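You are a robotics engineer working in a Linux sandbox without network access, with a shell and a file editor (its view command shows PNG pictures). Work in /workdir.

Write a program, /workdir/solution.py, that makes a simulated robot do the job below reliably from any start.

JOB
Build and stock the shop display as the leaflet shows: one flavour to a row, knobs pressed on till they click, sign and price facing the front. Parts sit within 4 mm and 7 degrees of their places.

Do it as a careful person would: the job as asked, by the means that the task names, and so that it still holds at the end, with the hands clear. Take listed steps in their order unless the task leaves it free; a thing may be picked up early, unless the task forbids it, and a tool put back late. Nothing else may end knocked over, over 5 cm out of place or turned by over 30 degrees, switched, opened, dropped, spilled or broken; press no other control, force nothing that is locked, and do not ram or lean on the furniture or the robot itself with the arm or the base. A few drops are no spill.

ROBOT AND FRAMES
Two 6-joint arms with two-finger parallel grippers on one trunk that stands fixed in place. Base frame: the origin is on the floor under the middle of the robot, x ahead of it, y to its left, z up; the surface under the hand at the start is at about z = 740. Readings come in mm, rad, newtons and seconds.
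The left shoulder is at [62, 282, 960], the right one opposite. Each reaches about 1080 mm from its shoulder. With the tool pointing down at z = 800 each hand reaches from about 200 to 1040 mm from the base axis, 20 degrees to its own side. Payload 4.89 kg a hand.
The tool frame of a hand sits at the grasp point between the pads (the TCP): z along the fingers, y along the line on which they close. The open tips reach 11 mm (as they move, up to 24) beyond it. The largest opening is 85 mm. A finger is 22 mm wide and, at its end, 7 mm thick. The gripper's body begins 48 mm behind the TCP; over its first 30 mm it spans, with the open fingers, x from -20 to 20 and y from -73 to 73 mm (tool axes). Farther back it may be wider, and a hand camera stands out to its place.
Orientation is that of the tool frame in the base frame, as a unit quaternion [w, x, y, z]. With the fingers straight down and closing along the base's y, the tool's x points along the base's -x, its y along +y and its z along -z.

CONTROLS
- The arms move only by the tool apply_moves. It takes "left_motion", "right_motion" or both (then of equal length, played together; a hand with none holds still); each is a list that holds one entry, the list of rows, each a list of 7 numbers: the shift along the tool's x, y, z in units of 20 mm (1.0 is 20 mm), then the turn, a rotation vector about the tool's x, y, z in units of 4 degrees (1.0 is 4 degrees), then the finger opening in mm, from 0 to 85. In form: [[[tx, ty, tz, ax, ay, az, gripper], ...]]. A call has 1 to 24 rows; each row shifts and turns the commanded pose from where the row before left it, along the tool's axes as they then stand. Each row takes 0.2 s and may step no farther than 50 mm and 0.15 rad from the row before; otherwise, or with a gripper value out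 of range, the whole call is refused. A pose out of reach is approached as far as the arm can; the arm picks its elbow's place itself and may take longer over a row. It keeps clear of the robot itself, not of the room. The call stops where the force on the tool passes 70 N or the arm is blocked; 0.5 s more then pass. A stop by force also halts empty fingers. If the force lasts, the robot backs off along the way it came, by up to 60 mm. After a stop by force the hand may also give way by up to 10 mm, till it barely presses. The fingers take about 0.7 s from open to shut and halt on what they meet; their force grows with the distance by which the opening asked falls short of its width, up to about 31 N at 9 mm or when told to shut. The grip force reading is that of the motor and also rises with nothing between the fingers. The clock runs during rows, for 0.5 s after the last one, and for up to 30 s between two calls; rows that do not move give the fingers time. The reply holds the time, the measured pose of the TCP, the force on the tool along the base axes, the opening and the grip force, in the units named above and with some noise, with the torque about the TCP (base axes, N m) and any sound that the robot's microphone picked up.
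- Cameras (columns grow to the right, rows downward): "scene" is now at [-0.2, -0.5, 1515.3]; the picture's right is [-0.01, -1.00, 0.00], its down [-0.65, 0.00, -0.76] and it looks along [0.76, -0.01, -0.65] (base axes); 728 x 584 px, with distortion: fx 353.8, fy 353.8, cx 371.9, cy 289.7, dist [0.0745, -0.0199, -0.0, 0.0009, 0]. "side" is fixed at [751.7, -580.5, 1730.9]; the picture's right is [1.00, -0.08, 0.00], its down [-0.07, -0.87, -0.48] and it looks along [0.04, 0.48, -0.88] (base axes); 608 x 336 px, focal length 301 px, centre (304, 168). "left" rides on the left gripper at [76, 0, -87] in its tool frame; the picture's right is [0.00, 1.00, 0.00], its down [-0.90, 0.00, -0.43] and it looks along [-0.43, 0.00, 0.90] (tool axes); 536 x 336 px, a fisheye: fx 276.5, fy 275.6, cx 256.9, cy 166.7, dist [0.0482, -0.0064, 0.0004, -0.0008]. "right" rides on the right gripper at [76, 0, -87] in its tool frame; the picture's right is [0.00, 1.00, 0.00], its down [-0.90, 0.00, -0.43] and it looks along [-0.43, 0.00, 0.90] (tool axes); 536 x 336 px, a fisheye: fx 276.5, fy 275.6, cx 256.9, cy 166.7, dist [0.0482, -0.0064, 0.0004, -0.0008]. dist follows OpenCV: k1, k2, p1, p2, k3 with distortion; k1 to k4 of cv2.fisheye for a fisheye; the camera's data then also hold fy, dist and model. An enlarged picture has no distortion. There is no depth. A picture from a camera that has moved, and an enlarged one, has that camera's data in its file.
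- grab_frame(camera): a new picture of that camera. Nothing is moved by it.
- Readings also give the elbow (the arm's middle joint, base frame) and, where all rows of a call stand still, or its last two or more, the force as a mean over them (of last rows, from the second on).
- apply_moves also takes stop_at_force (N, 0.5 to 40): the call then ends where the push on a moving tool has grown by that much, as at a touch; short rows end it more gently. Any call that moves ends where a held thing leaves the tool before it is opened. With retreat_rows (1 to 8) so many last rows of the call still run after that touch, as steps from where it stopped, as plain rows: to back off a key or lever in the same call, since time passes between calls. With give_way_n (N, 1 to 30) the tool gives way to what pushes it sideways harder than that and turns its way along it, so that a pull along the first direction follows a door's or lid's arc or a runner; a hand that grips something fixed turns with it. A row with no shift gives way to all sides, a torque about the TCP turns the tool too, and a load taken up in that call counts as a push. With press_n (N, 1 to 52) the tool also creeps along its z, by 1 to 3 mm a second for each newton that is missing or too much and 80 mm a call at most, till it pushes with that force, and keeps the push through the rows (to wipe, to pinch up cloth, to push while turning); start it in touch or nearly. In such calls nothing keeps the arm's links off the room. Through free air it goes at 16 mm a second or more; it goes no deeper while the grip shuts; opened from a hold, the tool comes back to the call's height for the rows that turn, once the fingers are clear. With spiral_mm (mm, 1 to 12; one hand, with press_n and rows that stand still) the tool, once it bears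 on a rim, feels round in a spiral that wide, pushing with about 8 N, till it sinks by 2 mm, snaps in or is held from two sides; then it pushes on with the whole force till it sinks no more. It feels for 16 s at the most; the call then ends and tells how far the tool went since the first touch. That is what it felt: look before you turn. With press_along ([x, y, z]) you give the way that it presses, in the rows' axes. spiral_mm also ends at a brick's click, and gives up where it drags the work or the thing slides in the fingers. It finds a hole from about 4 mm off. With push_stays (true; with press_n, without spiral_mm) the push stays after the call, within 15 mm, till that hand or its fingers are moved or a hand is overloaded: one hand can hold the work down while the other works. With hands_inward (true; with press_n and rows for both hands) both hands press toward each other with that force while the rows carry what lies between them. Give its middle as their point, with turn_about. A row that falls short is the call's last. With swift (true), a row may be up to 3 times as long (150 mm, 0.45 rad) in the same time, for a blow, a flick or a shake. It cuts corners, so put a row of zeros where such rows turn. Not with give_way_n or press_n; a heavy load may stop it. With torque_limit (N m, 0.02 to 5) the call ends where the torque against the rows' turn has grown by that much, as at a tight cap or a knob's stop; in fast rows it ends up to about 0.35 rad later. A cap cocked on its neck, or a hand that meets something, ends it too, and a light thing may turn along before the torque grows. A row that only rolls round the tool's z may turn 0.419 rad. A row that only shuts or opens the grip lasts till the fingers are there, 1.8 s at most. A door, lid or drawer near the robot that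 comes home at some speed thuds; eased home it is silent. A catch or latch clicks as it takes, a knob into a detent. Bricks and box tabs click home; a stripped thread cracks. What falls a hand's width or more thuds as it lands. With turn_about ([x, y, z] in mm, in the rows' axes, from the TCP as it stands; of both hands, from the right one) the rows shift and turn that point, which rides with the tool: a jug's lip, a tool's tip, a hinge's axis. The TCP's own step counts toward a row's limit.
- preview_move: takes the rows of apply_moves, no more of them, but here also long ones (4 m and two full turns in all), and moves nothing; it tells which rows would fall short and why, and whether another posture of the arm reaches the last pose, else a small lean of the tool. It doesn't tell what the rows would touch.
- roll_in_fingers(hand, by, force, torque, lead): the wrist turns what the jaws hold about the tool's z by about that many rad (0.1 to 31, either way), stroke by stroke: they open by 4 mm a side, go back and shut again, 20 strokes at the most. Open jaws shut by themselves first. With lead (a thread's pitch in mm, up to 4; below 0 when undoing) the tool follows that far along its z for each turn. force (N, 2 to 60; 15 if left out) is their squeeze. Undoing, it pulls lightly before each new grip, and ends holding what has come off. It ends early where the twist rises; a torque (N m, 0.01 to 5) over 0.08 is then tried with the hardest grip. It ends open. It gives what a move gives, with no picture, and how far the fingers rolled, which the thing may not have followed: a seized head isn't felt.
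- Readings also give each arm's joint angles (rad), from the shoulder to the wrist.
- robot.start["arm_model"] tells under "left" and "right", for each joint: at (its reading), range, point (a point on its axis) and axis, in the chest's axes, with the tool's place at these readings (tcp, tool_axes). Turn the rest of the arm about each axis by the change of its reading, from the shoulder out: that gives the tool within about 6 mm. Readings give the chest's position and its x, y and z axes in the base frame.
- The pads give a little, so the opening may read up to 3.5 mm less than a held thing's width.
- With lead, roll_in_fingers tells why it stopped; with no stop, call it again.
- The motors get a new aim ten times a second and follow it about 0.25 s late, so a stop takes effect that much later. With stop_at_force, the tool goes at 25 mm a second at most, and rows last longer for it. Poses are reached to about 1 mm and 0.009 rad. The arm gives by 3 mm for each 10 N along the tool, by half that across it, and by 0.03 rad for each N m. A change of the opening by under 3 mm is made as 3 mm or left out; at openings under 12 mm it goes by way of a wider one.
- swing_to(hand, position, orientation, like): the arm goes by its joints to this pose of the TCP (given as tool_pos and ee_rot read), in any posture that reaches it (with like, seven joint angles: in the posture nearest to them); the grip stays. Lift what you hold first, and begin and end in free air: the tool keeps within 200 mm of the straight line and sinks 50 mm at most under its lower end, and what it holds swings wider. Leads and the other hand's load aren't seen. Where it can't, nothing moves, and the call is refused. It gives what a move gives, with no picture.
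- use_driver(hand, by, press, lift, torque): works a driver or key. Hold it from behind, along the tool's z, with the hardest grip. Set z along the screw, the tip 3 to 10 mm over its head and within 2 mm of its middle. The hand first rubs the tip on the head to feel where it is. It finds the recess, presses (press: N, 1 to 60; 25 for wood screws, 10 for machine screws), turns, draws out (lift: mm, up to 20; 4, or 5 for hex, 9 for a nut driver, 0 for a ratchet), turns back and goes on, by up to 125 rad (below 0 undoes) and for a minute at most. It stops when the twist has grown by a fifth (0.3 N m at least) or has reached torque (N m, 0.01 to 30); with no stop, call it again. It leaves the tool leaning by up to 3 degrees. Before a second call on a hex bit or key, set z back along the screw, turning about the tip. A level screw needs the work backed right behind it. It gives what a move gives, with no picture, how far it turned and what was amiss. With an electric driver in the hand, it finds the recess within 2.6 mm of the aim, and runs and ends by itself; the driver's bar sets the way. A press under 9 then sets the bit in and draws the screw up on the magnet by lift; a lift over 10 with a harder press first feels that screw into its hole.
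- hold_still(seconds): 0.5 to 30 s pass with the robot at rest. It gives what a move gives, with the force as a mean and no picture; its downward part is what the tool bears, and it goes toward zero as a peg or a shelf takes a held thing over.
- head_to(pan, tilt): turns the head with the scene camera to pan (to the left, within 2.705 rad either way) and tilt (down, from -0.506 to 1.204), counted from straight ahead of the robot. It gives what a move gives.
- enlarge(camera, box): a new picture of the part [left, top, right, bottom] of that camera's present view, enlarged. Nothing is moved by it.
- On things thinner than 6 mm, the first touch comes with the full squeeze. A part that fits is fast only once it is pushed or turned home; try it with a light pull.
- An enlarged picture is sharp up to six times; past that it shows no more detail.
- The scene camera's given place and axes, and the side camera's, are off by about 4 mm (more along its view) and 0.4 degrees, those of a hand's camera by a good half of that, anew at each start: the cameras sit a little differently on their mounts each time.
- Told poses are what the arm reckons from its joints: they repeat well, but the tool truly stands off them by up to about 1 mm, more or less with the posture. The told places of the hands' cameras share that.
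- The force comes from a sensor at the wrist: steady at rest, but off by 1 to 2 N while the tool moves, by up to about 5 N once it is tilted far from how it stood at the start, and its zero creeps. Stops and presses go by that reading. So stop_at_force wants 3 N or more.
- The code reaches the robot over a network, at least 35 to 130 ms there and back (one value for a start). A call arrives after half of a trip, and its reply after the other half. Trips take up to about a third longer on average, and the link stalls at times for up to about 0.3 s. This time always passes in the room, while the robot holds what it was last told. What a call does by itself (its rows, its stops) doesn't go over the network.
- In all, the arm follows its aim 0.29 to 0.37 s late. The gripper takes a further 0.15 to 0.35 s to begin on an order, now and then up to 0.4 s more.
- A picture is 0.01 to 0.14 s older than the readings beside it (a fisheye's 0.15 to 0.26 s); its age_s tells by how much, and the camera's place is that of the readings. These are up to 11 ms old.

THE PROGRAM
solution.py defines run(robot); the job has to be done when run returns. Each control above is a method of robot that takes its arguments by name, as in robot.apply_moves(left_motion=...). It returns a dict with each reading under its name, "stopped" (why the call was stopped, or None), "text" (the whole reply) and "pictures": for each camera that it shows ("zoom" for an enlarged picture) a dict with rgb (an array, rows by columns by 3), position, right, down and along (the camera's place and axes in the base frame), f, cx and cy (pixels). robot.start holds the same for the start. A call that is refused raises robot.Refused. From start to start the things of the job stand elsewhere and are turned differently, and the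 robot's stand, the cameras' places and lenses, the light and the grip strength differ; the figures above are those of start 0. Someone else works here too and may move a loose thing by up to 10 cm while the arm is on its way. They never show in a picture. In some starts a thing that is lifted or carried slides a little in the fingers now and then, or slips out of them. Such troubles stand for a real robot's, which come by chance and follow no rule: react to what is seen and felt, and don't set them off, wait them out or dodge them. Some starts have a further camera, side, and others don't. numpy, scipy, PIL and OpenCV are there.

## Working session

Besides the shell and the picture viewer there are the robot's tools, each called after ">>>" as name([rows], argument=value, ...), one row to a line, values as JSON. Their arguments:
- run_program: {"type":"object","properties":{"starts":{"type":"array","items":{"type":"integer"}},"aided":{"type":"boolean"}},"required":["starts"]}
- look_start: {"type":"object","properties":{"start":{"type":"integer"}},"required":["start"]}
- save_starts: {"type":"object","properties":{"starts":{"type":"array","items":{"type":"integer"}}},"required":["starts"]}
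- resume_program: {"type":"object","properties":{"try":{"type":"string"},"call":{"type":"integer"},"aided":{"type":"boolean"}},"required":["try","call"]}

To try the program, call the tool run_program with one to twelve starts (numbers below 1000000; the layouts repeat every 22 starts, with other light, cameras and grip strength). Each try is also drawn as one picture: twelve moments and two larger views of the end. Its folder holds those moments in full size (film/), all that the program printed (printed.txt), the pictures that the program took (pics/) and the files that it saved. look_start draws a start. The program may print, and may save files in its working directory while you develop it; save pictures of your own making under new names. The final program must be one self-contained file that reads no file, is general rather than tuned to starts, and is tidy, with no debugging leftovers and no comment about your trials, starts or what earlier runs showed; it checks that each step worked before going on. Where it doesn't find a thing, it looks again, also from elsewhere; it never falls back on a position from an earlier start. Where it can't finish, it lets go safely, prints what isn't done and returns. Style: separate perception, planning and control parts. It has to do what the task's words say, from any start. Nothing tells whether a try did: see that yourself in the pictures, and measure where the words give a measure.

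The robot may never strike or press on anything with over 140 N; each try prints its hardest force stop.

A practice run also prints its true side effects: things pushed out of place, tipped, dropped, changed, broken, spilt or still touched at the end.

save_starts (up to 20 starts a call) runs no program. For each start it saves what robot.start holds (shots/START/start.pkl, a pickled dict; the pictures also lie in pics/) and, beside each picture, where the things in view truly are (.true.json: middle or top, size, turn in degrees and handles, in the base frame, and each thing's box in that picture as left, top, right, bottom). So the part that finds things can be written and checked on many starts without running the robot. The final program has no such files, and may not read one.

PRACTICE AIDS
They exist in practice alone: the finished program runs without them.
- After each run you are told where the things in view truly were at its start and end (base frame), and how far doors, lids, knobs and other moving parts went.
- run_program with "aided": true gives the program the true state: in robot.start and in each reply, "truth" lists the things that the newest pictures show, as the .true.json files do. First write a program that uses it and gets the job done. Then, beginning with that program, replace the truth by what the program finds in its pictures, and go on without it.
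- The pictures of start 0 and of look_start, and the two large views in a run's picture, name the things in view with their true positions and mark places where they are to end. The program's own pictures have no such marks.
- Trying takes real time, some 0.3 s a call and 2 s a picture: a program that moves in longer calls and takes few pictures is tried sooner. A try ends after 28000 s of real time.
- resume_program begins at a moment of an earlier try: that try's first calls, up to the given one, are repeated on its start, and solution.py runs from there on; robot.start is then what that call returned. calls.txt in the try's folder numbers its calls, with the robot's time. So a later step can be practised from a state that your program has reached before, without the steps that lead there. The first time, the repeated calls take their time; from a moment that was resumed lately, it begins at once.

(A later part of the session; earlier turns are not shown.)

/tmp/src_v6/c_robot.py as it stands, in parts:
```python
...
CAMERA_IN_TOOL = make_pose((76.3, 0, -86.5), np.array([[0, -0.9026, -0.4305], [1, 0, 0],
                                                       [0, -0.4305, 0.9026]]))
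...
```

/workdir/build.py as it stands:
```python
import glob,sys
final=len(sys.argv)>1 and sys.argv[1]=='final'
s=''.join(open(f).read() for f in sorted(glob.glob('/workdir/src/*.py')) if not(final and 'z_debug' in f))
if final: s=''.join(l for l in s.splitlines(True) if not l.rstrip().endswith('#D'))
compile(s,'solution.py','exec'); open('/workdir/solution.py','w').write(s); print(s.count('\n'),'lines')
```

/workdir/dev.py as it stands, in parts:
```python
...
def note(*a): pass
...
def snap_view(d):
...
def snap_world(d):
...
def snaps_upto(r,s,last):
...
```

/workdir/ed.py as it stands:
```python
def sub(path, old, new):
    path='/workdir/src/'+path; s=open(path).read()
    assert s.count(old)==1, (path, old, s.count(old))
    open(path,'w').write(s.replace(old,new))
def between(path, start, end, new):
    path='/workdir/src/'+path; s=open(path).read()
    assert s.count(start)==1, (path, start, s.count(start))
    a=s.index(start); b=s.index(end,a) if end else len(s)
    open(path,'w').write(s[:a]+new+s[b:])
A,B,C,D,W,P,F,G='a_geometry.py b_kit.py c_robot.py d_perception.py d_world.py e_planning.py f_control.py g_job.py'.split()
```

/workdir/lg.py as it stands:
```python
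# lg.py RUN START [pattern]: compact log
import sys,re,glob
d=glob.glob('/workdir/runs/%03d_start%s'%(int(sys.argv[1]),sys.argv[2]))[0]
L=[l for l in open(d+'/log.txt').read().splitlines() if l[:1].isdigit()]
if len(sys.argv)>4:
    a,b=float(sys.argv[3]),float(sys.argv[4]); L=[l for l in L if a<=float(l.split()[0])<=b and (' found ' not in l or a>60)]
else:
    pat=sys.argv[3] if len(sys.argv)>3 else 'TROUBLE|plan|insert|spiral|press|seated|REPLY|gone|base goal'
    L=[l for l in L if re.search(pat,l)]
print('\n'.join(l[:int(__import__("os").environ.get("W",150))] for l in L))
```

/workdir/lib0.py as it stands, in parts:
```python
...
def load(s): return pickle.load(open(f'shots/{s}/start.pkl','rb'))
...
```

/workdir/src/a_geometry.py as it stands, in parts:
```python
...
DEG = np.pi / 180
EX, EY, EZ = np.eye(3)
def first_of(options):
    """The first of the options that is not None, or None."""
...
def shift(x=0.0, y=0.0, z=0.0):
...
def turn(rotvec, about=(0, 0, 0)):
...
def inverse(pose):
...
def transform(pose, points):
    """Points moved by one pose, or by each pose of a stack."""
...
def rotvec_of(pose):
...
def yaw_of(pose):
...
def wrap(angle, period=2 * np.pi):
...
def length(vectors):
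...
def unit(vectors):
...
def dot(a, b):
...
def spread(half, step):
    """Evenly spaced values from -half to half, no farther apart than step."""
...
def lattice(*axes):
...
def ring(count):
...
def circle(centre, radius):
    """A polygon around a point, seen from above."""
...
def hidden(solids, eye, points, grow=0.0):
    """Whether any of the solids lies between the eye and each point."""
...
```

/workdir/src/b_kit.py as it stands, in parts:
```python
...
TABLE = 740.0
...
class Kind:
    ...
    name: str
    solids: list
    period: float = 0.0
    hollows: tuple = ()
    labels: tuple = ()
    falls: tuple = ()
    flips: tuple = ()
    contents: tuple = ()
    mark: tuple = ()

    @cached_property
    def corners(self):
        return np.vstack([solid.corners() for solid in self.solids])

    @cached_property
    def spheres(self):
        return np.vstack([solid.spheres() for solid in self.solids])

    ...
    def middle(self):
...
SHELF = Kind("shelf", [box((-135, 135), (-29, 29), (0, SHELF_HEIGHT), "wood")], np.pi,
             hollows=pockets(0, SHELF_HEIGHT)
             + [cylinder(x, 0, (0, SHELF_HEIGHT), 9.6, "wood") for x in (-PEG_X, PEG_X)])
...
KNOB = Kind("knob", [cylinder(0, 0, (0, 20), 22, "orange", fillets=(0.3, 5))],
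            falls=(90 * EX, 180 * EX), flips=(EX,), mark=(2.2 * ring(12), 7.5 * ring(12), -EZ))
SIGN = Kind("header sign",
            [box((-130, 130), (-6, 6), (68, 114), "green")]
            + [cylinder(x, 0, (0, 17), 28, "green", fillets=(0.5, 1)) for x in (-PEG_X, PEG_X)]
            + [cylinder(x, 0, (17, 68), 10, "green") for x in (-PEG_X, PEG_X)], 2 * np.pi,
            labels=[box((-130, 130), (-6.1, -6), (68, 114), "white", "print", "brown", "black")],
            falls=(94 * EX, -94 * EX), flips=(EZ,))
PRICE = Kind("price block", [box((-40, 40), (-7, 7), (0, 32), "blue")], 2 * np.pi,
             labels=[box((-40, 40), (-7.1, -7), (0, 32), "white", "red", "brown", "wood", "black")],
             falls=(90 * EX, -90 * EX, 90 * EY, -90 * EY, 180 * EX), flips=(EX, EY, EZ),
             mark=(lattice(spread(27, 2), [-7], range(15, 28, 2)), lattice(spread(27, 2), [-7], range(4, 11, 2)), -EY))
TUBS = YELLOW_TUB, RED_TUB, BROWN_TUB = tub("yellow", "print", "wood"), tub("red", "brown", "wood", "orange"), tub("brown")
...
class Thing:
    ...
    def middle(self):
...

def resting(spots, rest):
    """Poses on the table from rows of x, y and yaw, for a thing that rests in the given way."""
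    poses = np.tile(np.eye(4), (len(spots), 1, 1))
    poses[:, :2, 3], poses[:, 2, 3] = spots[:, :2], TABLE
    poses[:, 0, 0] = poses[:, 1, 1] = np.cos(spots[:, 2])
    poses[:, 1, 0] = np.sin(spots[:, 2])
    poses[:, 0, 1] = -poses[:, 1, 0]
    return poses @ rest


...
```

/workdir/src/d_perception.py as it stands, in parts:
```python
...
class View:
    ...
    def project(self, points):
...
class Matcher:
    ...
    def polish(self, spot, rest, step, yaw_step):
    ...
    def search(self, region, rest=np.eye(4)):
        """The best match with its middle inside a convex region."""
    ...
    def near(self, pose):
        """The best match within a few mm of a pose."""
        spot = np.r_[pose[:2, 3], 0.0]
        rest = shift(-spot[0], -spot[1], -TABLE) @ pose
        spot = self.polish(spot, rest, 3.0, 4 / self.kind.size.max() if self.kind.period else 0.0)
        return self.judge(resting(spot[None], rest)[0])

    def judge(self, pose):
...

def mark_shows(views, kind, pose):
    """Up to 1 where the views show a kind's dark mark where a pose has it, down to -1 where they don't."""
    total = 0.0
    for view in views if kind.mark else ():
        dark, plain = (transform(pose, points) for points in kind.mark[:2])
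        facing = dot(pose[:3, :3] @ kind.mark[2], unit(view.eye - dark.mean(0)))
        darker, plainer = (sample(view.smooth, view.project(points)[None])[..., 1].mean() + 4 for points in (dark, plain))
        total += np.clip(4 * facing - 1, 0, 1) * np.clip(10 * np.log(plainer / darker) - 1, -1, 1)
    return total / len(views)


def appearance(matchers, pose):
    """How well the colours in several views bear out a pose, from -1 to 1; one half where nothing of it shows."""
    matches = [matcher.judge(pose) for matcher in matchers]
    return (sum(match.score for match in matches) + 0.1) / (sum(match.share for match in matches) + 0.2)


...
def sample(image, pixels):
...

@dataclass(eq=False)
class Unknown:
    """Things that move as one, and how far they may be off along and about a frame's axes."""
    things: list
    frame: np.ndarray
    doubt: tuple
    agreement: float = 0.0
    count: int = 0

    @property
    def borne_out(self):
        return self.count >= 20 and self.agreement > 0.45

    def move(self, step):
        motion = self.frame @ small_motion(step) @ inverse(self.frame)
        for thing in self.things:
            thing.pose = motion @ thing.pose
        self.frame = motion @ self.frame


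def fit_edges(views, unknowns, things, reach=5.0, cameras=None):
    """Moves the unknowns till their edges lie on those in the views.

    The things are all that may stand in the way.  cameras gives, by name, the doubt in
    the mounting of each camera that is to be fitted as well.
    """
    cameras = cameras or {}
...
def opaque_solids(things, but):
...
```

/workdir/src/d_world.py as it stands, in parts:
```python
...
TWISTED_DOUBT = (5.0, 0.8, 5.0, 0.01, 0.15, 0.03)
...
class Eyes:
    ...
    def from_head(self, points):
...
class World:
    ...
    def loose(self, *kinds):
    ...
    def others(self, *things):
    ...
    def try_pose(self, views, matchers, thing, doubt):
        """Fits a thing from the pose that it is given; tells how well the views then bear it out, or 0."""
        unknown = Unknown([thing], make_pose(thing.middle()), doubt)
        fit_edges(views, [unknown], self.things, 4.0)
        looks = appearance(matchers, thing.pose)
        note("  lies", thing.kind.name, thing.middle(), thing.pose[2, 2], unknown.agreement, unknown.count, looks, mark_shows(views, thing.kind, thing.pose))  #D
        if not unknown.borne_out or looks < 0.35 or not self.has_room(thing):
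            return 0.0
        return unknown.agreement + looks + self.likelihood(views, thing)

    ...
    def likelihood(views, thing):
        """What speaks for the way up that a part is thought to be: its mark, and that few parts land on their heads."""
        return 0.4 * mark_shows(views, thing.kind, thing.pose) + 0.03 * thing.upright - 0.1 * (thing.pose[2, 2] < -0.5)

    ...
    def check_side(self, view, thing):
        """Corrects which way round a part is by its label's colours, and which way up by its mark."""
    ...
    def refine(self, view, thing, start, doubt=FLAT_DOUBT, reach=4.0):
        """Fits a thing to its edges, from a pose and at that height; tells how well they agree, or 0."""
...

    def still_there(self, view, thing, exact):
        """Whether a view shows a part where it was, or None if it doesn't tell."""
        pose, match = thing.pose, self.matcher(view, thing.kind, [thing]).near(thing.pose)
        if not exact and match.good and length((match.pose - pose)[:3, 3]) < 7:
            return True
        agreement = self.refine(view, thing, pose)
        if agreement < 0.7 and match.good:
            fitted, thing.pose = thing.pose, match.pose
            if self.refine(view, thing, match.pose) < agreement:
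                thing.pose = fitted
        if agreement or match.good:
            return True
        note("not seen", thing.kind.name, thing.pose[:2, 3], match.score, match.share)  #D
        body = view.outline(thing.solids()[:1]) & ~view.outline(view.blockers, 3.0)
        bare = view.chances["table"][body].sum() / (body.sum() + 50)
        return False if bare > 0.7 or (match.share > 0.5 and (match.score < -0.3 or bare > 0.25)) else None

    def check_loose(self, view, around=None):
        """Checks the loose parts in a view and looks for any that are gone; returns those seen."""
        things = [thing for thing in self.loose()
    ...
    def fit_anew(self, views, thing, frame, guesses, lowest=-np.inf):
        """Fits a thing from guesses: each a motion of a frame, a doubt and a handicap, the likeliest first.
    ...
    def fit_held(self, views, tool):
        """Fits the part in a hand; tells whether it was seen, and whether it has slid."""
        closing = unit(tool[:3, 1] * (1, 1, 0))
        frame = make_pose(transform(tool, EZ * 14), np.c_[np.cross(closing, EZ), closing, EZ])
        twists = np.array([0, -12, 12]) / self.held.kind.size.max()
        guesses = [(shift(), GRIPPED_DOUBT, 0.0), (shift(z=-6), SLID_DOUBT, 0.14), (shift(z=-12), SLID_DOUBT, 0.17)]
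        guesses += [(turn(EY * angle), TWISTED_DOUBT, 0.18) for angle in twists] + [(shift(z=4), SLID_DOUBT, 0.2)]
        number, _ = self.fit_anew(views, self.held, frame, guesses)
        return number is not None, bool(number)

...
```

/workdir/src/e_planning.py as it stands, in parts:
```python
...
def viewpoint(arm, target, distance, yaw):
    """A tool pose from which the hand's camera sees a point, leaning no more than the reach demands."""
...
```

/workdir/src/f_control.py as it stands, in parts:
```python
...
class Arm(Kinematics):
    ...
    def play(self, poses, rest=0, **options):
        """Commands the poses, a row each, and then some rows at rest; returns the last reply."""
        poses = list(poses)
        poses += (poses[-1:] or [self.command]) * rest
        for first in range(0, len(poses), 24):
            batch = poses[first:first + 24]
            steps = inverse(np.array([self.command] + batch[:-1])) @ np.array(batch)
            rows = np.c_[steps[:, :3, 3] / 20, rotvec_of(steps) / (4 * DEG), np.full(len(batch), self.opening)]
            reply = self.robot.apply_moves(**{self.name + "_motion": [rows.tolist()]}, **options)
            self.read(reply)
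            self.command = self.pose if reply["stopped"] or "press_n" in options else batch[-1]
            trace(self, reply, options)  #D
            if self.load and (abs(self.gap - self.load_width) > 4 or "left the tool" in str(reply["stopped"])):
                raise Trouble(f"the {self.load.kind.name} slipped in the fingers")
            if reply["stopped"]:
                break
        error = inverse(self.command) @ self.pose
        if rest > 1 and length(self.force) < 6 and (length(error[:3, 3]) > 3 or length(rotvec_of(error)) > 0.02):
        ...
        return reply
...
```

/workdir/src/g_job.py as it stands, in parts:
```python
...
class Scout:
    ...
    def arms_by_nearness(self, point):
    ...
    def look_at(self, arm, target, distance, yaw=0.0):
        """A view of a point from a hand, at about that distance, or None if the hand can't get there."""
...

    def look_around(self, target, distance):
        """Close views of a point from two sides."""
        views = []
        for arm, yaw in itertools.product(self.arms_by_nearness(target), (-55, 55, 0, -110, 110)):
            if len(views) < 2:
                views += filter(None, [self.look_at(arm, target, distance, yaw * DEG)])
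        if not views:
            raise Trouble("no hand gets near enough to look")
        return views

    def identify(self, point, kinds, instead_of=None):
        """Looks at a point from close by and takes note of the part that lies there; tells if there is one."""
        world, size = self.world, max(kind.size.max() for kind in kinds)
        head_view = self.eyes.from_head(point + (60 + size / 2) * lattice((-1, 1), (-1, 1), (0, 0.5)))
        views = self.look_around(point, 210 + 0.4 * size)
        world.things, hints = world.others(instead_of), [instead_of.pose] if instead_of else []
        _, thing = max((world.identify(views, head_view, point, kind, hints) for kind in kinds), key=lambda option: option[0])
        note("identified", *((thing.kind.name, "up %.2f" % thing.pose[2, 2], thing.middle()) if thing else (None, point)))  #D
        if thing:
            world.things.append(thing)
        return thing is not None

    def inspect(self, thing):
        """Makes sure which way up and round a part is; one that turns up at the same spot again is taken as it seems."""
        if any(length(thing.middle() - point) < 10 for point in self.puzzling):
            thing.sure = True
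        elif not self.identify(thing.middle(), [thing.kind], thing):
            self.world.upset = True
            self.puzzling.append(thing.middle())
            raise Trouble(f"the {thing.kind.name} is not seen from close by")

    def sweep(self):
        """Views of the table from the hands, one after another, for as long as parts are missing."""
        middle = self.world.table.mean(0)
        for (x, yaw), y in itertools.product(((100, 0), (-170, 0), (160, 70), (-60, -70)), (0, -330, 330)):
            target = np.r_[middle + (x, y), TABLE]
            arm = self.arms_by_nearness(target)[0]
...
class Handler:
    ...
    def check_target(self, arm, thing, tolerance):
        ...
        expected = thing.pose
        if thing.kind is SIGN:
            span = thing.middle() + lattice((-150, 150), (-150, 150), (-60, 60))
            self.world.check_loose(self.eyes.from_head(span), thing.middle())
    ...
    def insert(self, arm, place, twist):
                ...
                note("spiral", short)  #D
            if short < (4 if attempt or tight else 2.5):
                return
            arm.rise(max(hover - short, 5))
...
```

```bash
cd /workdir && for d in runs/01[89]_start* runs/02[0-5]_start*; do if [ -f $d/log.txt ] && ! grep -q INJECTED $d/log.txt; then n=$(grep -c "slipped" $d/log.txt); if [ $n -gt 0 ]; then echo "$d: $(grep slipped $d/log.txt | sed 's/TROUBLE the //; s/ slipped in the fingers//' | tr '\n' ';')"; fi; fi; done; ls -d runs/01[89]_start* runs/02[0-5]_start* | wc -l
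```

```text
runs/018_start1: 562 yellow tub;
runs/018_start102: 123 knob;376 shelf;
runs/022_start209: 625 red tub;
runs/023_start213: 161 knob;
runs/023_start214: 229 tall post;300 short post;371 short post;
runs/024_start225: 828 red tub ;
runs/024_start228: 975 price block ;1055 header sign ;
runs/024_start229: 369 shelf ;
runs/025_start225: 173 knob ;719 short post ;
runs/025_start236: 415 shelf ;1047 header sign ;
runs/025_start239: 301 short post ;383 short post ;1050 brown tub ;1135 price block ;1458 price block ;1929 price block ;
runs/025_start244: 200 tall post ;370 short post ;1888 price block ;
61
```

```bash
cd /workdir && cp -r src /tmp/src_v7 && cat > /tmp/e1.py <<'EOF'
from ed import *
sub(B,'''@dataclass(eq=False)
class Kind:
    """Shape and colours of a part.

    It looks the same after a turn by period; 0 means round.  Falls are the turns, in degrees,
    in which it comes to rest when it is knocked over.  Half a turn about one of its flips leaves
    its outline much the same.  Contents show through a clear wall.  A mark holds points on a dark
    patch, points on a plain one beside it, and the way that they face.
    """
''','''@dataclass(eq=False)
class Mark:
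    """Points on a patch that tells which way up a part is, and points on a plain patch beside it.

    Both face along the normal.  The contrast says how the logs of their red, green and blue differ.
    """
    points: np.ndarray
    plain: np.ndarray
    normal: np.ndarray
    contrast: tuple

    def facing(self, pose, eye):
        """How well the mark can be seen from a point, from 0 to 1."""
        toward = unit(eye - transform(pose, self.points.mean(0)))
        return np.clip(4 * dot(pose[:3, :3] @ self.normal, toward) - 1, 0, 1)


@dataclass(eq=False)
class Kind:
    """Shape and colours of a part.

    It looks the same after a turn by period; 0 means round.  Falls are the turns, in degrees,
    in which it comes to rest when it is knocked over.  Half a turn about one of its flips leaves
    its outline much the same.  Contents show through a clear wall.
    """
''')
sub(B,"    mark: tuple = ()\n","    mark: Mark = None\n")
sub(B,"mark=(2.2 * ring(12), 7.5 * ring(12), -EZ))","mark=Mark(2.2 * ring(12), 7.5 * ring(12), -EZ, (0, -1, 0)))")
sub(B,"mark=(lattice(spread(27, 2), [-7], range(15, 28, 2)), lattice(spread(27, 2), [-7], range(4, 11, 2)), -EY))",
"mark=Mark(*(lattice(spread(27, 2), [-7], zs) for zs in (range(20, 25), range(8, 13))), -EY, (0.6, -0.6, 0)))")
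between(D,"def mark_shows(","def appearance(",'''def mark_shows(views, thing):
    """Up to 1 where the views show a thing's mark where its pose has it, down to -1 where they don't."""
    mark, total = thing.kind.mark, 0.0
    for view in views if mark else ():
        marked, plain = (sample(view.smooth, view.project(transform(thing.pose, points))[None])[0].mean(0) + 4
                         for points in (mark.points, mark.plain))
        total += mark.facing(thing.pose, view.eye) * np.clip(10 * np.log(marked / plain) @ mark.contrast - 1, -1, 1)
    return total / len(views)


''')
sub(W,"looks, mark_shows(views, thing.kind, thing.pose))","looks, mark_shows(views, thing))")
sub(W,"0.4 * mark_shows(views, thing.kind, thing.pose)","0.4 * mark_shows(views, thing)")
EOF
python3 /tmp/e1.py && cat > exp/pricetest.py <<'EOF'
from dev import *
L=pickle.load(open('/tmp/pricedata.pkl','rb'))
rows=[]
for x in L:
    if x['f']<0.36: continue
    v=snap_view(x['snap']); W=snap_world(x['snap']); t=[t for t in W.things if t.kind is PRICE][0]
    pts=transform(t.pose,np.vstack([PRICE.mark.points,PRICE.mark.plain]))
    hid=hidden(opaque_solids(W.things,t)+v.blockers,v.eye,pts+1.5*unit(v.eye-pts)).mean()
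    def raw(pose):
        a,b=(sample(v.smooth,v.project(transform(pose,p))[None])[0].mean(0)+4 for p in (PRICE.mark.points,PRICE.mark.plain))
        return np.log(a/b)@(1,-1,0)
    rows.append((raw(t.pose),raw(t.pose@turn(EY*np.pi,PRICE.middle)),hid,x['r'],x['s'],x['n'],x['snap']['camera'],x['f'],x['res'],x['fitted']))
R=[r for r in rows if r[2]<0.3]
print(len(rows),len(R),np.percentile([r[0] for r in R],[2,10,25,50,90]).round(2))
for r in sorted(R)[:45]: print('%.2f %.2f hid %.2f %s %s %s %s f%.2f r%.1f %s'%r)
EOF
python3 exp/pricetest.py
```

```text
490 361 [-0.36  0.1   0.21  0.29  0.34]
-0.43 0.43 hid 0.00 24 232 14 right f0.38 r1.0 False
-0.38 0.38 hid 0.00 25 239 701 scene f0.63 r1.5 True
-0.38 0.38 hid 0.00 25 239 803 scene f0.63 r1.5 True
-0.38 0.38 hid 0.00 25 239 853 scene f0.63 r1.5 True
-0.38 0.38 hid 0.00 25 239 752 scene f0.63 r1.5 True
-0.37 0.37 hid 0.00 25 239 902 scene f0.63 r1.5 True
-0.37 0.37 hid 0.00 25 239 638 scene f0.64 r1.4 True
-0.36 0.36 hid 0.00 25 239 653 scene f0.63 r1.5 True
-0.36 0.36 hid 0.00 25 244 856 right f0.95 r1.3 False
-0.36 0.36 hid 0.00 25 244 858 right f0.95 r1.3 False
-0.36 0.36 hid 0.00 25 244 931 right f0.95 r1.3 False
-0.35 0.35 hid 0.00 25 239 651 scene f0.63 r1.4 True
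-0.35 0.35 hid 0.00 25 244 779 right f0.95 r1.3 False
-0.35 0.35 hid 0.00 25 244 706 right f0.95 r1.3 False
-0.35 0.35 hid 0.00 25 244 638 right f0.96 r1.3 False
-0.35 0.35 hid 0.00 25 244 781 right f0.96 r1.3 False
-0.34 0.34 hid 0.00 25 244 636 right f0.95 r1.3 False
-0.34 0.34 hid 0.00 25 239 644 scene f0.63 r1.4 True
-0.33 0.33 hid 0.00 25 244 929 right f0.95 r1.3 False
-0.33 0.33 hid 0.00 25 244 708 right f0.95 r1.3 False
-0.32 0.32 hid 0.00 25 244 854 scene f0.65 r2.2 False
-0.32 0.32 hid 0.00 25 244 777 scene f0.65 r2.2 False
-0.32 0.32 hid 0.00 25 244 634 scene f0.65 r2.2 False
-0.32 0.32 hid 0.00 25 244 704 scene f0.65 r2.2 False
-0.32 0.32 hid 0.00 25 244 927 scene f0.65 r2.2 False
-0.31 0.31 hid 0.00 25 244 633 right f0.51 r1.9 False
-0.30 0.30 hid 0.00 25 244 926 right f0.52 r1.9 False
-0.30 0.30 hid 0.00 25 244 703 right f0.50 r2.0 False
-0.30 0.30 hid 0.00 25 244 776 right f0.51 r1.9 False
-0.30 0.30 hid 0.00 25 244 853 right f0.51 r1.9 False
-0.28 0.28 hid 0.00 23 218 20 right f0.61 r0.8 False
-0.13 0.13 hid 0.00 24 229 8 left f0.42 r0.9 False
-0.11 0.11 hid 0.00 25 240 20 right f0.61 r0.8 False
0.07 -0.07 hid 0.00 25 238 267 right f0.36 r1.3 False
0.10 -0.10 hid 0.00 25 238 277 right f0.37 r1.3 False
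0.10 -0.10 hid 0.00 24 232 7 left f0.59 r0.9 False
0.10 -0.10 hid 0.00 23 220 8 left f0.37 r0.9 False
0.12 -0.12 hid 0.00 24 227 8 left f0.49 r1.0 False
0.14 -0.14 hid 0.00 23 216 300 right f0.42 r1.2 False
0.14 -0.14 hid 0.00 25 242 8 left f0.37 r0.9 False
0.16 -0.16 hid 0.00 25 238 271 right f0.46 r1.6 False
0.16 -0.16 hid 0.00 23 216 289 right f0.43 r1.2 False
0.16 -0.16 hid 0.00 24 225 584 right f0.58 r0.7 False
0.16 -0.16 hid 0.00 23 220 20 right f0.56 r0.9 False
0.16 -0.16 hid 0.00 24 232 9 left f0.40 r1.0 False
```

```bash
cd /workdir && cat > /tmp/e2.py <<'EOF'
from ed import *
sub(B,"-EY, (0.6, -0.6, 0)))","-EY, (1, -1, 0)))")
between(G,"    def look_around(","    def inspect(",'''    def look_around(self, target, distance):
        """Close views of a point from two sides, as far as the hands get there."""
        views = []
        for arm, yaw in itertools.product(self.arms_by_nearness(target), (-55, 55, 0, -110, 110)):
            if len(views) < 2:
                views += filter(None, [self.look_at(arm, target, distance, yaw * DEG)])
        return views

    def face_mark(self, thing, distance):
        """A view of a part from the side that its mark faces, or None."""
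        target, options = thing.middle(), []
        for arm, yaw in itertools.product(self.arms_by_nearness(target), sorted(range(-150, 151, 30), key=abs)):
            if (tool := viewpoint(arm, target, distance, yaw * DEG)) is not None:
                options.append((thing.kind.mark.facing(thing.pose, (tool @ CAMERA_IN_TOOL)[:3, 3]), arm, yaw * DEG))
        return first_of(self.look_at(arm, target, distance, yaw)
                        for facing, arm, yaw in sorted(options, key=lambda option: -option[0]) if facing > 0.5)

    def identify(self, point, kinds, instead_of=None):
        """Looks at a point from close by and takes note of the part that lies there; tells if there is one."""
        world, size = self.world, max(kind.size.max() for kind in kinds)
        head_view = self.eyes.from_head(point + (60 + size / 2) * lattice((-1, 1), (-1, 1), (0, 0.5)))
        views = self.look_around(point, 210 + 0.4 * size)
        world.things, hints = world.others(instead_of), [instead_of.pose] if instead_of else []
        options = [world.identify(views, head_view, point, kind, hints) for kind in kinds if views]
        _, thing = max(options, key=lambda option: option[0], default=(0, None))
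        note("identified", *((thing.kind.name, "up %.2f" % thing.pose[2, 2], thing.middle()) if thing else (None, point)))  #D
        if thing is None:
            return False
        world.things.append(thing)
        self.planner.moved_aside += [thing] * self.planner.moved_aside.count(instead_of)
        if (mark := thing.kind.mark) and max(mark.facing(thing.pose, view.eye) for view in views) < 0.7:
            if view := self.face_mark(thing, 230):
                world.check_side(view, thing)
        return True

''')
EOF
python3 /tmp/e2.py; grep -n "look_around" src/*.py; python3 ev.py 25 225 150 30
```

```text
src/g_job.py:47:    def look_around(self, target, distance):
src/g_job.py:68:        views = self.look_around(point, 210 + 0.4 * size)
src/g_job.py:327:            views = self.scout.look_around(thing.middle(), 230 + 0.4 * thing.kind.size.max())
src/g_job.py:453:        views = self.scout.look_around(transform(world.base.pose, (0, 0, 60)), 340)
src/g_job.py:462:                if not world.fit_placed(self.scout.look_around(thing.middle(), 250), thing)[0]:
173 SLIP; id knob up -0.93 [848 -280 753]; 197 tidy knob -0.9>-1.0; id knob up -1.00 [686 -50 750]; 250 tidy knob -1.0>-1.0; id knob up -1.00 [686 -50 750]; 299 tidy knob -1.0>-1.0; id knob up -1.00 [686 -50 750]; 347 tidy knob -1.0>-1.0; id knob up -1.00 [687 -50 750]; 395 tidy knob -1.0>-1.0; id knob up -1.00 [686 -51 750]; 443 tidy knob -1.0>0.0; id knob up 0.00 [688 -50 751]; 495 tidy knob 0.0>1.0; id knob up 1.00 [690 -49 750]; 630 >left tall post; 662 >right tall post; 700 >left short post; 719 SLIP; id short post up 0.00 [795 5.1 772]; 746 tidy brown 1.0>1.0; 793 tidy knob 1.0>1.0; 827 >left short post; 882 !no way to get at short post; id short post up 0.00 [795 4.6 772]; 909 tidy knob 1.0>1.0; 943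 tidy short 0.0>0.0; id short post up 0.00 [771 87 752]; 1012 tidy short 0.0>1.0
```

```bash
cd /workdir && python3 lg.py 25 225 240 252 | tail -12; cat exp/fallsim.py | head -70; cat exp/topview.py | head -30
```

```text
250   lies knob [686.6 -51.3 752.7] -1.00 0.89 275 0.86 1.00
250   lies knob [686.4 -51.1 756.3] 1.00 0.90 210 0.85 0.00
250   lies knob [686.5 -50.8 750.0] -1.00 0.86 275 0.84 1.00
250   lies knob [687.6 -51.8 750.0] 1.00 0.60 212 0.89 0.00
250   lies knob [686.5 -51.2 752.5] -1.00 0.86 272 0.86 1.00
250   lies knob [686.5 -51.2 756.4] 1.00 0.91 211 0.85 0.00
250   lies knob [686.5 -50.8 750.0] -1.00 0.86 276 0.84 1.00
250   lies knob [687.6 -51.7 750.0] 1.00 0.59 210 0.88 0.00
250   lies knob [686.4 -51.3 752.6] -1.00 0.88 275 0.84 1.00
250   lies knob [686.4 -51.2 756.5] 1.00 0.90 211 0.81 0.00
250 identified knob up -1.00 [686.5 -50.8 750.0]
250 plan tidy False knob right 2.28 [-0.0 -0.0 -1.0] [-0.0 0.0 -1.0] [687.2 -50.4 760.0]
from exp.plansim import *
import collections
rng=np.random.default_rng(int(os.environ.get('SEED',0))); st=load(0); arms=[Kinematics(n,st) for n in('left','right')]
def setup(s,kind):
    W=world_of(s); P=Planner(W,arms); g=P.base_goal()
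    for t in P.in_the_way(g):
        P.reserved=[BASE.solids[0].moved(p) for p in P.base_track(g)]
        x=P.set_aside(t); P.reserved=[]
        if x: t.pose=x.end
    W.base.pose=g
    places=[p for p in W.places if p.kind is kind]; target=places[rng.integers(len(places))]
    for p in W.places:
        if p is target: break
        t=min(W.loose(p.kind),key=lambda t:length(t.middle()-g[:3,3])); t.pose=W.goal(p); p.thing=t
    t=min(W.loose(kind),key=lambda t:length(t.middle()-g[:3,3])); return W,P,t,target
def drop(W,t,target,rest):
    a,b=t.middle()[:2],W.goal(target)[:2,3]
    for _ in range(300):
        xy=a+(b-a)*rng.uniform()+rng.normal(size=2)*50
        h=max([h for r,h in W.levels() if inside_by(r,xy)>8],default=None)
        if h is None: continue
        t.pose=raised(resting(np.r_[xy,rng.uniform(0,7)][None],rest)[0],h)
        if part_gaps(t.kind,t.pose[None],solids_of(W.others(t)))[0]>-1.5: return h
for name in sys.argv[1].split(','):
    kind=[k for k in KIT if k.name.startswith(name)][0]
    for r,rest in enumerate(kind.rests):
        if r==0: continue
        res=[]; t0=time.time()
        for i in range(int(sys.argv[2])):
            s=int(rng.integers(11)); W,P,t,target=setup(s,kind); h=drop(W,t,target,rest); p0=t.pose; steps=''
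            while W.astray() and len(steps)<6:
                x=P.tidy_up()
                if not x: break
                steps+='b' if x.thing is not t else 'u' if x.end[2,2]>.8 else 'l'; x.thing.pose=x.end; P.moved_aside.append(x.thing)
            res.append(steps if not W.astray() else 'FAIL(%s s%d %s %s h%d)'%(steps,s,transform(inverse(W.base.pose)@p0,kind.middle)[:2].round(),(inverse(W.base.pose)@p0)[:2,2].round(1),h))
        print(kind.name,kind.falls[r-1].astype(int),'%.0fs'%(time.time()-t0),' '.join(res),flush=True)
# topview.py RUN START n ... : plan view of the known world at those pictures
import sys; sys.path.insert(0,"/workdir")
from dev import *
def top(W,title=''):
    k=.62; img=np.full((420,860,3),235,np.uint8)
    P=lambda p:np.c_[(650-p[:,1])*k,(1180-p[:,0])*k]
    cv2.polylines(img,[P(W.table).astype(np.int32)],True,(0,0,0),1)
    col={'base':(200,170,120),'shelf':(170,130,70),'header sign':(0,110,0),'tall post':(0,180,0),'short post':(110,60,20),'knob':(255,130,0),'price block':(0,0,255),'yellow tub':(230,210,0),'red tub':(220,0,0),'brown tub':(90,50,30),'leaflet':(150,150,150)}
    for t in sorted(W.things,key=lambda t:t.middle()[2]):
        for s in t.solids(): cv2.fillConvexPoly(img,cv2.convexHull(P(s.corners()).astype(np.int32)),col[t.kind.name])
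    cv2.putText(img,title,(5,20),0,.7,(0,0,0),2); return img
if __name__=='__main__':
    r,s=int(sys.argv[1]),sys.argv[2]; S=snaps_upto(r,s,3000)
    show([top(snap_world(S[int(n)]),n) for n in sys.argv[3:]],2,400)
```

```bash
cd /workdir && python3 lg.py 25 225 pic | awk '$1>=245 && $1<=450' | tr '\n' ' ' | head -c 1200; echo; timeout 550 python3 exp/fallsim.py knob 10
```

```text
245 pic 106 right 250 pic 108 right 266 pic 110 right 270 pic 112 right 278 pic 118 right 289 pic 124 right 289 pic 125 scene 294 pic 128 right 299 pic 130 right 315 pic 132 right 319 pic 134 right 326 pic 139 right 337 pic 145 right 337 pic 146 scene 342 pic 149 right 347 pic 151 right 363 pic 153 right 367 pic 155 right 374 pic 160 right 385 pic 166 right 385 pic 167 scene 390 pic 170 right 395 pic 172 right 410 pic 174 right 414 pic 176 right 422 pic 182 right 433 pic 188 right 433 pic 189 scene 438 pic 192 right 443 pic 194 right 
knob [90  0  0] 76s u u FAIL(llbb s8 [303.  47.] [-0.5  0.9] h0) u u u u lu lu FAIL( s4 [148. -30.] [0.9 0.4] h0)
knob [180   0   0] 188s FAIL(llbbb s7 [ 84. -83.] [-0.  0.] h20) lu FAIL( s9 [-111.   49.] [-0.  0.] h20) lu FAIL(llbbbb s2 [134. 125.] [0. 0.] h0) llblu lu FAIL( s1 [138.  92.] [ 0. -0.] h0) lu lu
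```

```bash
cd /workdir && cat > /tmp/e3.py <<'EOF'
from ed import *
between(W,"    def still_there(","        note(\"not seen\"",'''    def still_there(self, view, thing, exact):
        """Whether a view shows a part at or near where it was, or None if it doesn't tell."""
        pose, matcher = thing.pose, self.matcher(view, thing.kind, [thing])
        match = matcher.near(pose)
        if thing.kind.period and match.score < 0.85 * match.share:  # pushed along its length, it still seems to fit
            moved = matcher.search(circle(pose[:, 3], 130), rest_of(pose))
            note("  along", thing.kind.name, match.score, match.share, moved.score, moved.share, moved.pose[:2, 3] - pose[:2, 3] if moved.good else "")  #D
            if moved.good and moved.score > match.score + 0.06 and self.refine(view, thing, moved.pose) > 0.65:
                return True
        if not exact and match.good and length((match.pose - pose)[:3, 3]) < 7:
            return True
        agreement = self.refine(view, thing, pose)
        if agreement < 0.7 and match.good:
            fitted, thing.pose = thing.pose, match.pose
            if self.refine(view, thing, match.pose) < agreement:
                thing.pose = fitted
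        if agreement or match.good:
            return True
''')
sub(B,'''def resting(spots, rest):''','''def rest_of(pose):
    """The way in which a thing rests: its pose, taken to the origin."""
    return shift(*-pose[:2, 3], -TABLE) @ pose


def resting(spots, rest):''')
sub(D,'''        spot = np.r_[pose[:2, 3], 0.0]
        rest = shift(-spot[0], -spot[1], -TABLE) @ pose
        spot = self.polish(spot, rest, 3.0, 4 / self.kind.size.max() if self.kind.period else 0.0)''',
'''        rest = rest_of(pose)
        spot = self.polish(np.r_[pose[:2, 3], 0], rest, 3.0, 4 / self.kind.size.max() if self.kind.period else 0.0)''')
sub(G,'''        if thing.kind is SIGN:
            span =''','''        if thing.kind in (SHELF, SIGN):
            span =''')
sub(G,'''            if short < (4 if attempt or tight else 2.5):
                return''','''            if -3 < short < (4 if attempt or tight else 2.5):
                return''')
EOF
python3 /tmp/e3.py; python3 ev.py 25 242 0 30;  python3 lg.py 25 242 'pic|plan|gripped' | awk '$1>=250 && $1<=460' | tr '\n' ';' | head -c 3000
```

```text
id price block up 1.00 [668 -16 756]; 186 >left tall post; 223 >right tall post; 256 >left short post; 292 >right short post; 326 >middle shelf; 331 !shelf is not where it was; 331 >middle shelf; 362 !shelf is not seen in fingers; 392 >middle shelf; 436 >top shelf; 462 !shelf is not seen in fingers; 485 >top shelf; 546 !top shelf is not seen in its place; id None [935 -16 754]; id None [842 -72 825]; id None [854 35 850]; id None [1146 -90 754]; id None [904 25 754]; id None [894 -49 754]; id None [809 -36 806]; id None [1039 -111 754]; id None [1167 305 754]; 772 !no shelf is to be found; id None [936 -16 754]; id None [732 -145 790]; id None [842 -72 825]; id None [854 35 850]; id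 None [1146 -91 754]; id None [904 27 754]
256 pic 127 right;256 plan left short post True short post right 2.94 [26.5 -0.1 23.9];259 pic 129 right;264 pic 132 right;267 gripped short post 23.70 [0.6 0.2 -0.0];273 pic 137 right;282 pic 144 right;292 pic 151 right;292 plan right short post True short post right 2.16 [6.4 -0.1 0.0];298 pic 153 right;303 pic 156 right;307 gripped short post 23.70 [-0.0 -0.1 0.3];312 pic 162 right;318 pic 166 right;326 pic 171 right;326 plan middle shelf True shelf right 1.62 [86.5 -0.1 -0.0];331 pic 173 right;331 plan middle shelf True shelf right 1.61 [86.5 -0.1 -0.0];333 pic 175 right;338 pic 178 right;342 gripped shelf 57.90 [-0.6 -0.2 -0.3];352 pic 184 right;352 pic 185 scene;362 pic 193 right;362 pic 194 scene;377 pic 199 right;384 pic 204 right;392 pic 207 scene;392 pic 208 scene;392 pic 209 scene;392 plan middle shelf True shelf right 1.64 [86.5 -0.0 -0.0];399 pic 211 right;403 pic 213 right;407 gripped shelf 57.90 [0.0 0.0 0.3];417 pic 219 right;417 pic 220 scene;424 pic 226 right;424 pic 227 scene;436 pic 234 right;436 pic 235 scene;436 plan top shelf True shelf right 1.63 [86.4 -0.0 -0.1];444 pic 238 right;449 pic 241 right;452 gripped shelf 57.90 [0.1 0.2 0.2];
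```

```bash
cd /workdir && cat > exp/moved.py <<'EOF'
from dev import *
import dev,re
rng=np.random.default_rng(0)
S=snaps_upto(25,242,260)
dev.note=print
globals()['note']=print
for n in (173,175,178,238,241):
    v=snap_view(S[n]); W=snap_world(S[n]); t=min(W.loose(SHELF),key=lambda t:length(t.middle()-v.eye)); p=t.pose; t0=time.time()
    seen=W.check_loose(v,t.middle()); u=min(W.loose(SHELF),key=lambda t:length(t.middle()-v.eye))
    print(n,t in seen,(inverse(p)@u.pose)[:3,3].round(1),'%.1fs'%(time.time()-t0))
EOF
python3 exp/moved.py
```

```text
  along shelf 0.3597639085422653 0.7981641023462022 0.7514392595729541 0.8249107168417796 [ 18.61291926 -41.26503404]
173 True [13.2 95.9 -0. ] 0.3s
  along shelf 0.46981440144820136 0.8115333871781271 0.7397858662694718 0.8231019385016874 [  9.89566077 -50.10433923]
175 True [-48.   -4.7  -0.1] 0.4s
  along shelf 0.4452834055693169 0.6194138079072232 0.47755749551665044 0.5887660995186861 [-6.10433923 97.89566077]
178 True [-0.8 -0.2  0. ] 0.3s
  along shelf 0.5292529969351345 0.7964279995197758 0.7074535295981906 0.8433598239751737 [-11.32966085 -33.45332425]
238 True [-0.2 -7.5  0. ] 0.4s
241 True [ 0.   0.2 -0. ] 0.2s
```

```bash
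cd /workdir && H=420 C=3 python3 sv.py 25 242 173 175 178 238 241 235
```

```text
(no output)
```

View /workdir/pics/m.png

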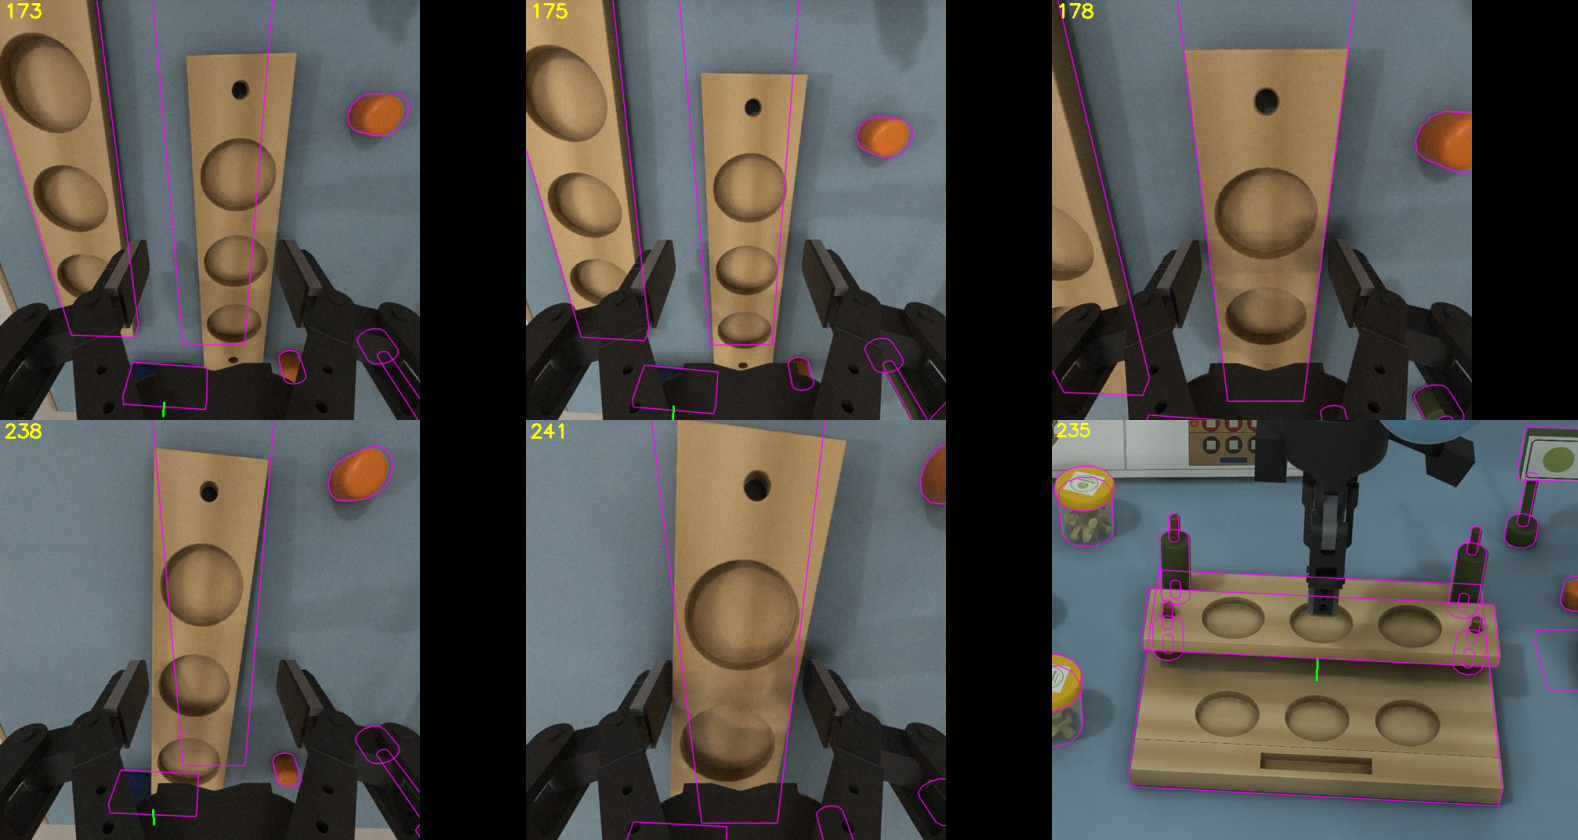

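```bash
cd /workdir && cat > exp/moved.py <<'EOF'
from dev import *
S=snaps_upto(25,242,260)
for n in (173,175,178,238,241):
    v=snap_view(S[n]); W=snap_world(S[n]); t=min(W.loose(SHELF),key=lambda t:length(t.middle()-S[n]['arms'][1][1][:3,3])); p=t.pose; t0=time.time()
    m=W.matcher(v,SHELF,[t]); near=m.near(p); mv=m.search(circle(p[:,3],130),rest_of(p))
    def d(q): e=inverse(p)@q; return '%s %.1f'%(e[:2,3].round(1),wrap(yaw_of(e),np.pi)/DEG)
    print(n,'near',d(near.pose),'%.2f %.2f'%(near.score,near.share),'search',d(mv.pose),'%.2f %.2f'%(mv.score,mv.share))
    for start in (p,near.pose,mv.pose):
      for reach in (4,9):
        t.pose=p; a=W.refine(v,t,start,reach=reach); j=m.judge(t.pose); print('   ',reach,'%.2f'%a,d(t.pose),'%.2f %.2f'%(j.score,j.share))
EOF
python3 exp/moved.py
```

```text
173 near [ 9.5 -9.6] 1.7 0.36 0.80 search [-42.4 -15.9] -0.2 0.75 0.82
    4 0.00 [0. 0.] 0.0 0.17 0.80
    9 0.00 [0. 0.] 0.0 0.17 0.80
    4 0.00 [0. 0.] 0.0 0.17 0.80
    9 0.62 [  4.7 -16.3] 0.9 0.51 0.78
    4 1.00 [-39.2 -17. ] 0.9 0.71 0.82
    9 1.00 [-39.2 -17. ] 0.9 0.71 0.82
175 near [-2.7 -5.7] 0.1 0.47 0.81 search [-50.9  -4.5] -2.1 0.74 0.82
    4 0.00 [ 0. -0.] 0.0 0.30 0.80
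    9 0.60 [-4.8 -5.7] -1.4 0.47 0.81
    4 0.58 [-2.8 -5.8] -1.4 0.47 0.81
    9 0.58 [-5.2 -5.7] -1.4 0.46 0.80
    4 1.00 [-48.   -4.7] -1.4 0.71 0.82
    9 1.00 [-48.   -4.7] -1.4 0.71 0.82
178 near [ 1.5 -0.1] 1.6 0.45 0.62 search [98.1 -1.9] -1.0 0.48 0.59
    4 0.67 [-0.8 -0.2] 0.0 0.42 0.62
    9 0.68 [-1.  -0.2] 0.0 0.42 0.62
    4 0.66 [ 2.  -0.2] 0.0 0.43 0.62
    9 0.67 [-0.9 -0.2] 0.0 0.42 0.62
    4 0.55 [97.9 -0.2] 0.0 0.47 0.59
    9 0.72 [91.8 -0.2] 0.0 0.45 0.61
238 near [-0.2 -7.5] 0.8 0.53 0.80 search [ 33.2 -12.2] -5.3 0.71 0.84
    4 0.00 [0. 0.] 0.0 0.36 0.81
    9 0.00 [0. 0.] 0.0 0.36 0.81
    4 0.00 [0. 0.] 0.0 0.36 0.81
    9 0.50 [ 0.4 -8.5] -4.1 0.49 0.81
    4 0.49 [ 31.1 -10.7] -4.1 0.68 0.85
    9 0.47 [ 30.5 -16.7] -6.9 0.67 0.84
241 near [0.  0.2] -0.3 0.56 0.62 search [-73.7   6.5] -5.1 0.57 0.65
    4 0.00 [0. 0.] 0.0 0.56 0.62
    9 0.52 [0.7 1.5] -3.8 0.51 0.63
    4 0.00 [0. 0.] 0.0 0.56 0.62
    9 0.51 [-1.   1.5] -3.8 0.51 0.62
    4 0.52 [-73.    6.4] -3.8 0.55 0.63
    9 0.51 [-70.4   6.1] -3.8 0.51 0.64
```

```bash
cd /workdir && cat > /tmp/e4.py <<'EOF'
from ed import *
sub(W,'''        number, _ = self.fit_anew(views, self.held, frame, guesses)
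        return number is not None, bool(number)''','''        if self.held.kind in (SHELF, SIGN):
            guesses += [(shift(x), TWISTED_DOUBT, 0.2) for x in sorted(range(-55, 56, 10), key=abs)]
        number, agreement = self.fit_anew(views, self.held, frame, guesses)
        return agreement > (0.68 if self.held.kind.period else 0.45), bool(number)''')
EOF
python3 /tmp/e4.py; cat > exp/moved.py <<'EOF'
from dev import *
S=snaps_upto(25,242,330)
ns=[n for n in S if S[n]['held'] is not None and S[n]['things'][S[n]['held']][0]=='shelf' and S[n]['camera']!='scene']
for n in ns:
    V=[snap_view(S[n])]+([snap_view(S[n+1])] if n+1 in S and S[n+1]['camera']=='scene' else []); W=snap_world(S[n]); p=W.held.pose; t0=time.time()
    tool=[a for a in S[n]['arms'] if a[0]==S[n]['camera']][0][1]
    r=W.fit_held(V,tool); e=inverse(p)@W.held.pose; print(n,len(V),r,e[:3,3].round(1),(rotvec_of(e)/DEG).round(1),'%.1fs'%(time.time()-t0))
EOF
python3 exp/moved.py
```

```text
184 2 (np.True_, True) [41.4  0.6 -4. ] [-0.2  4.4 -0.1] 2.0s
193 2 (np.True_, True) [42.3 -0.1  0.3] [-0.2 -0.  -0.1] 2.0s
199 1 (np.True_, True) [43.7 -1.8  0.6] [-0.1 -0.4 -0.1] 0.7s
219 2 (np.True_, False) [-1.1  0.4 -0.4] [-0.3  0.2  0.1] 2.0s
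226 2 (np.True_, False) [-0.2  0.2 -0. ] [-0.1 -0.   0. ] 2.0s
247 2 (False, False) [ 0. -0. -0.] [-0.  0. -0.] 2.0s
253 1 (np.True_, True) [-34.4  -0.4   8.4] [ 0.3 -3.9 -0.2] 0.5s
270 2 (np.True_, True) [41.   0.7 -0.2] [-0.3  0.2  0.1] 2.0s
278 2 (np.True_, True) [40.6 -0.1 -0.5] [0.2 0.1 0. ] 2.0s
```

```bash
cd /workdir && python3 build.py && python3 -c "import solution"
```

```text
2743 lines
```

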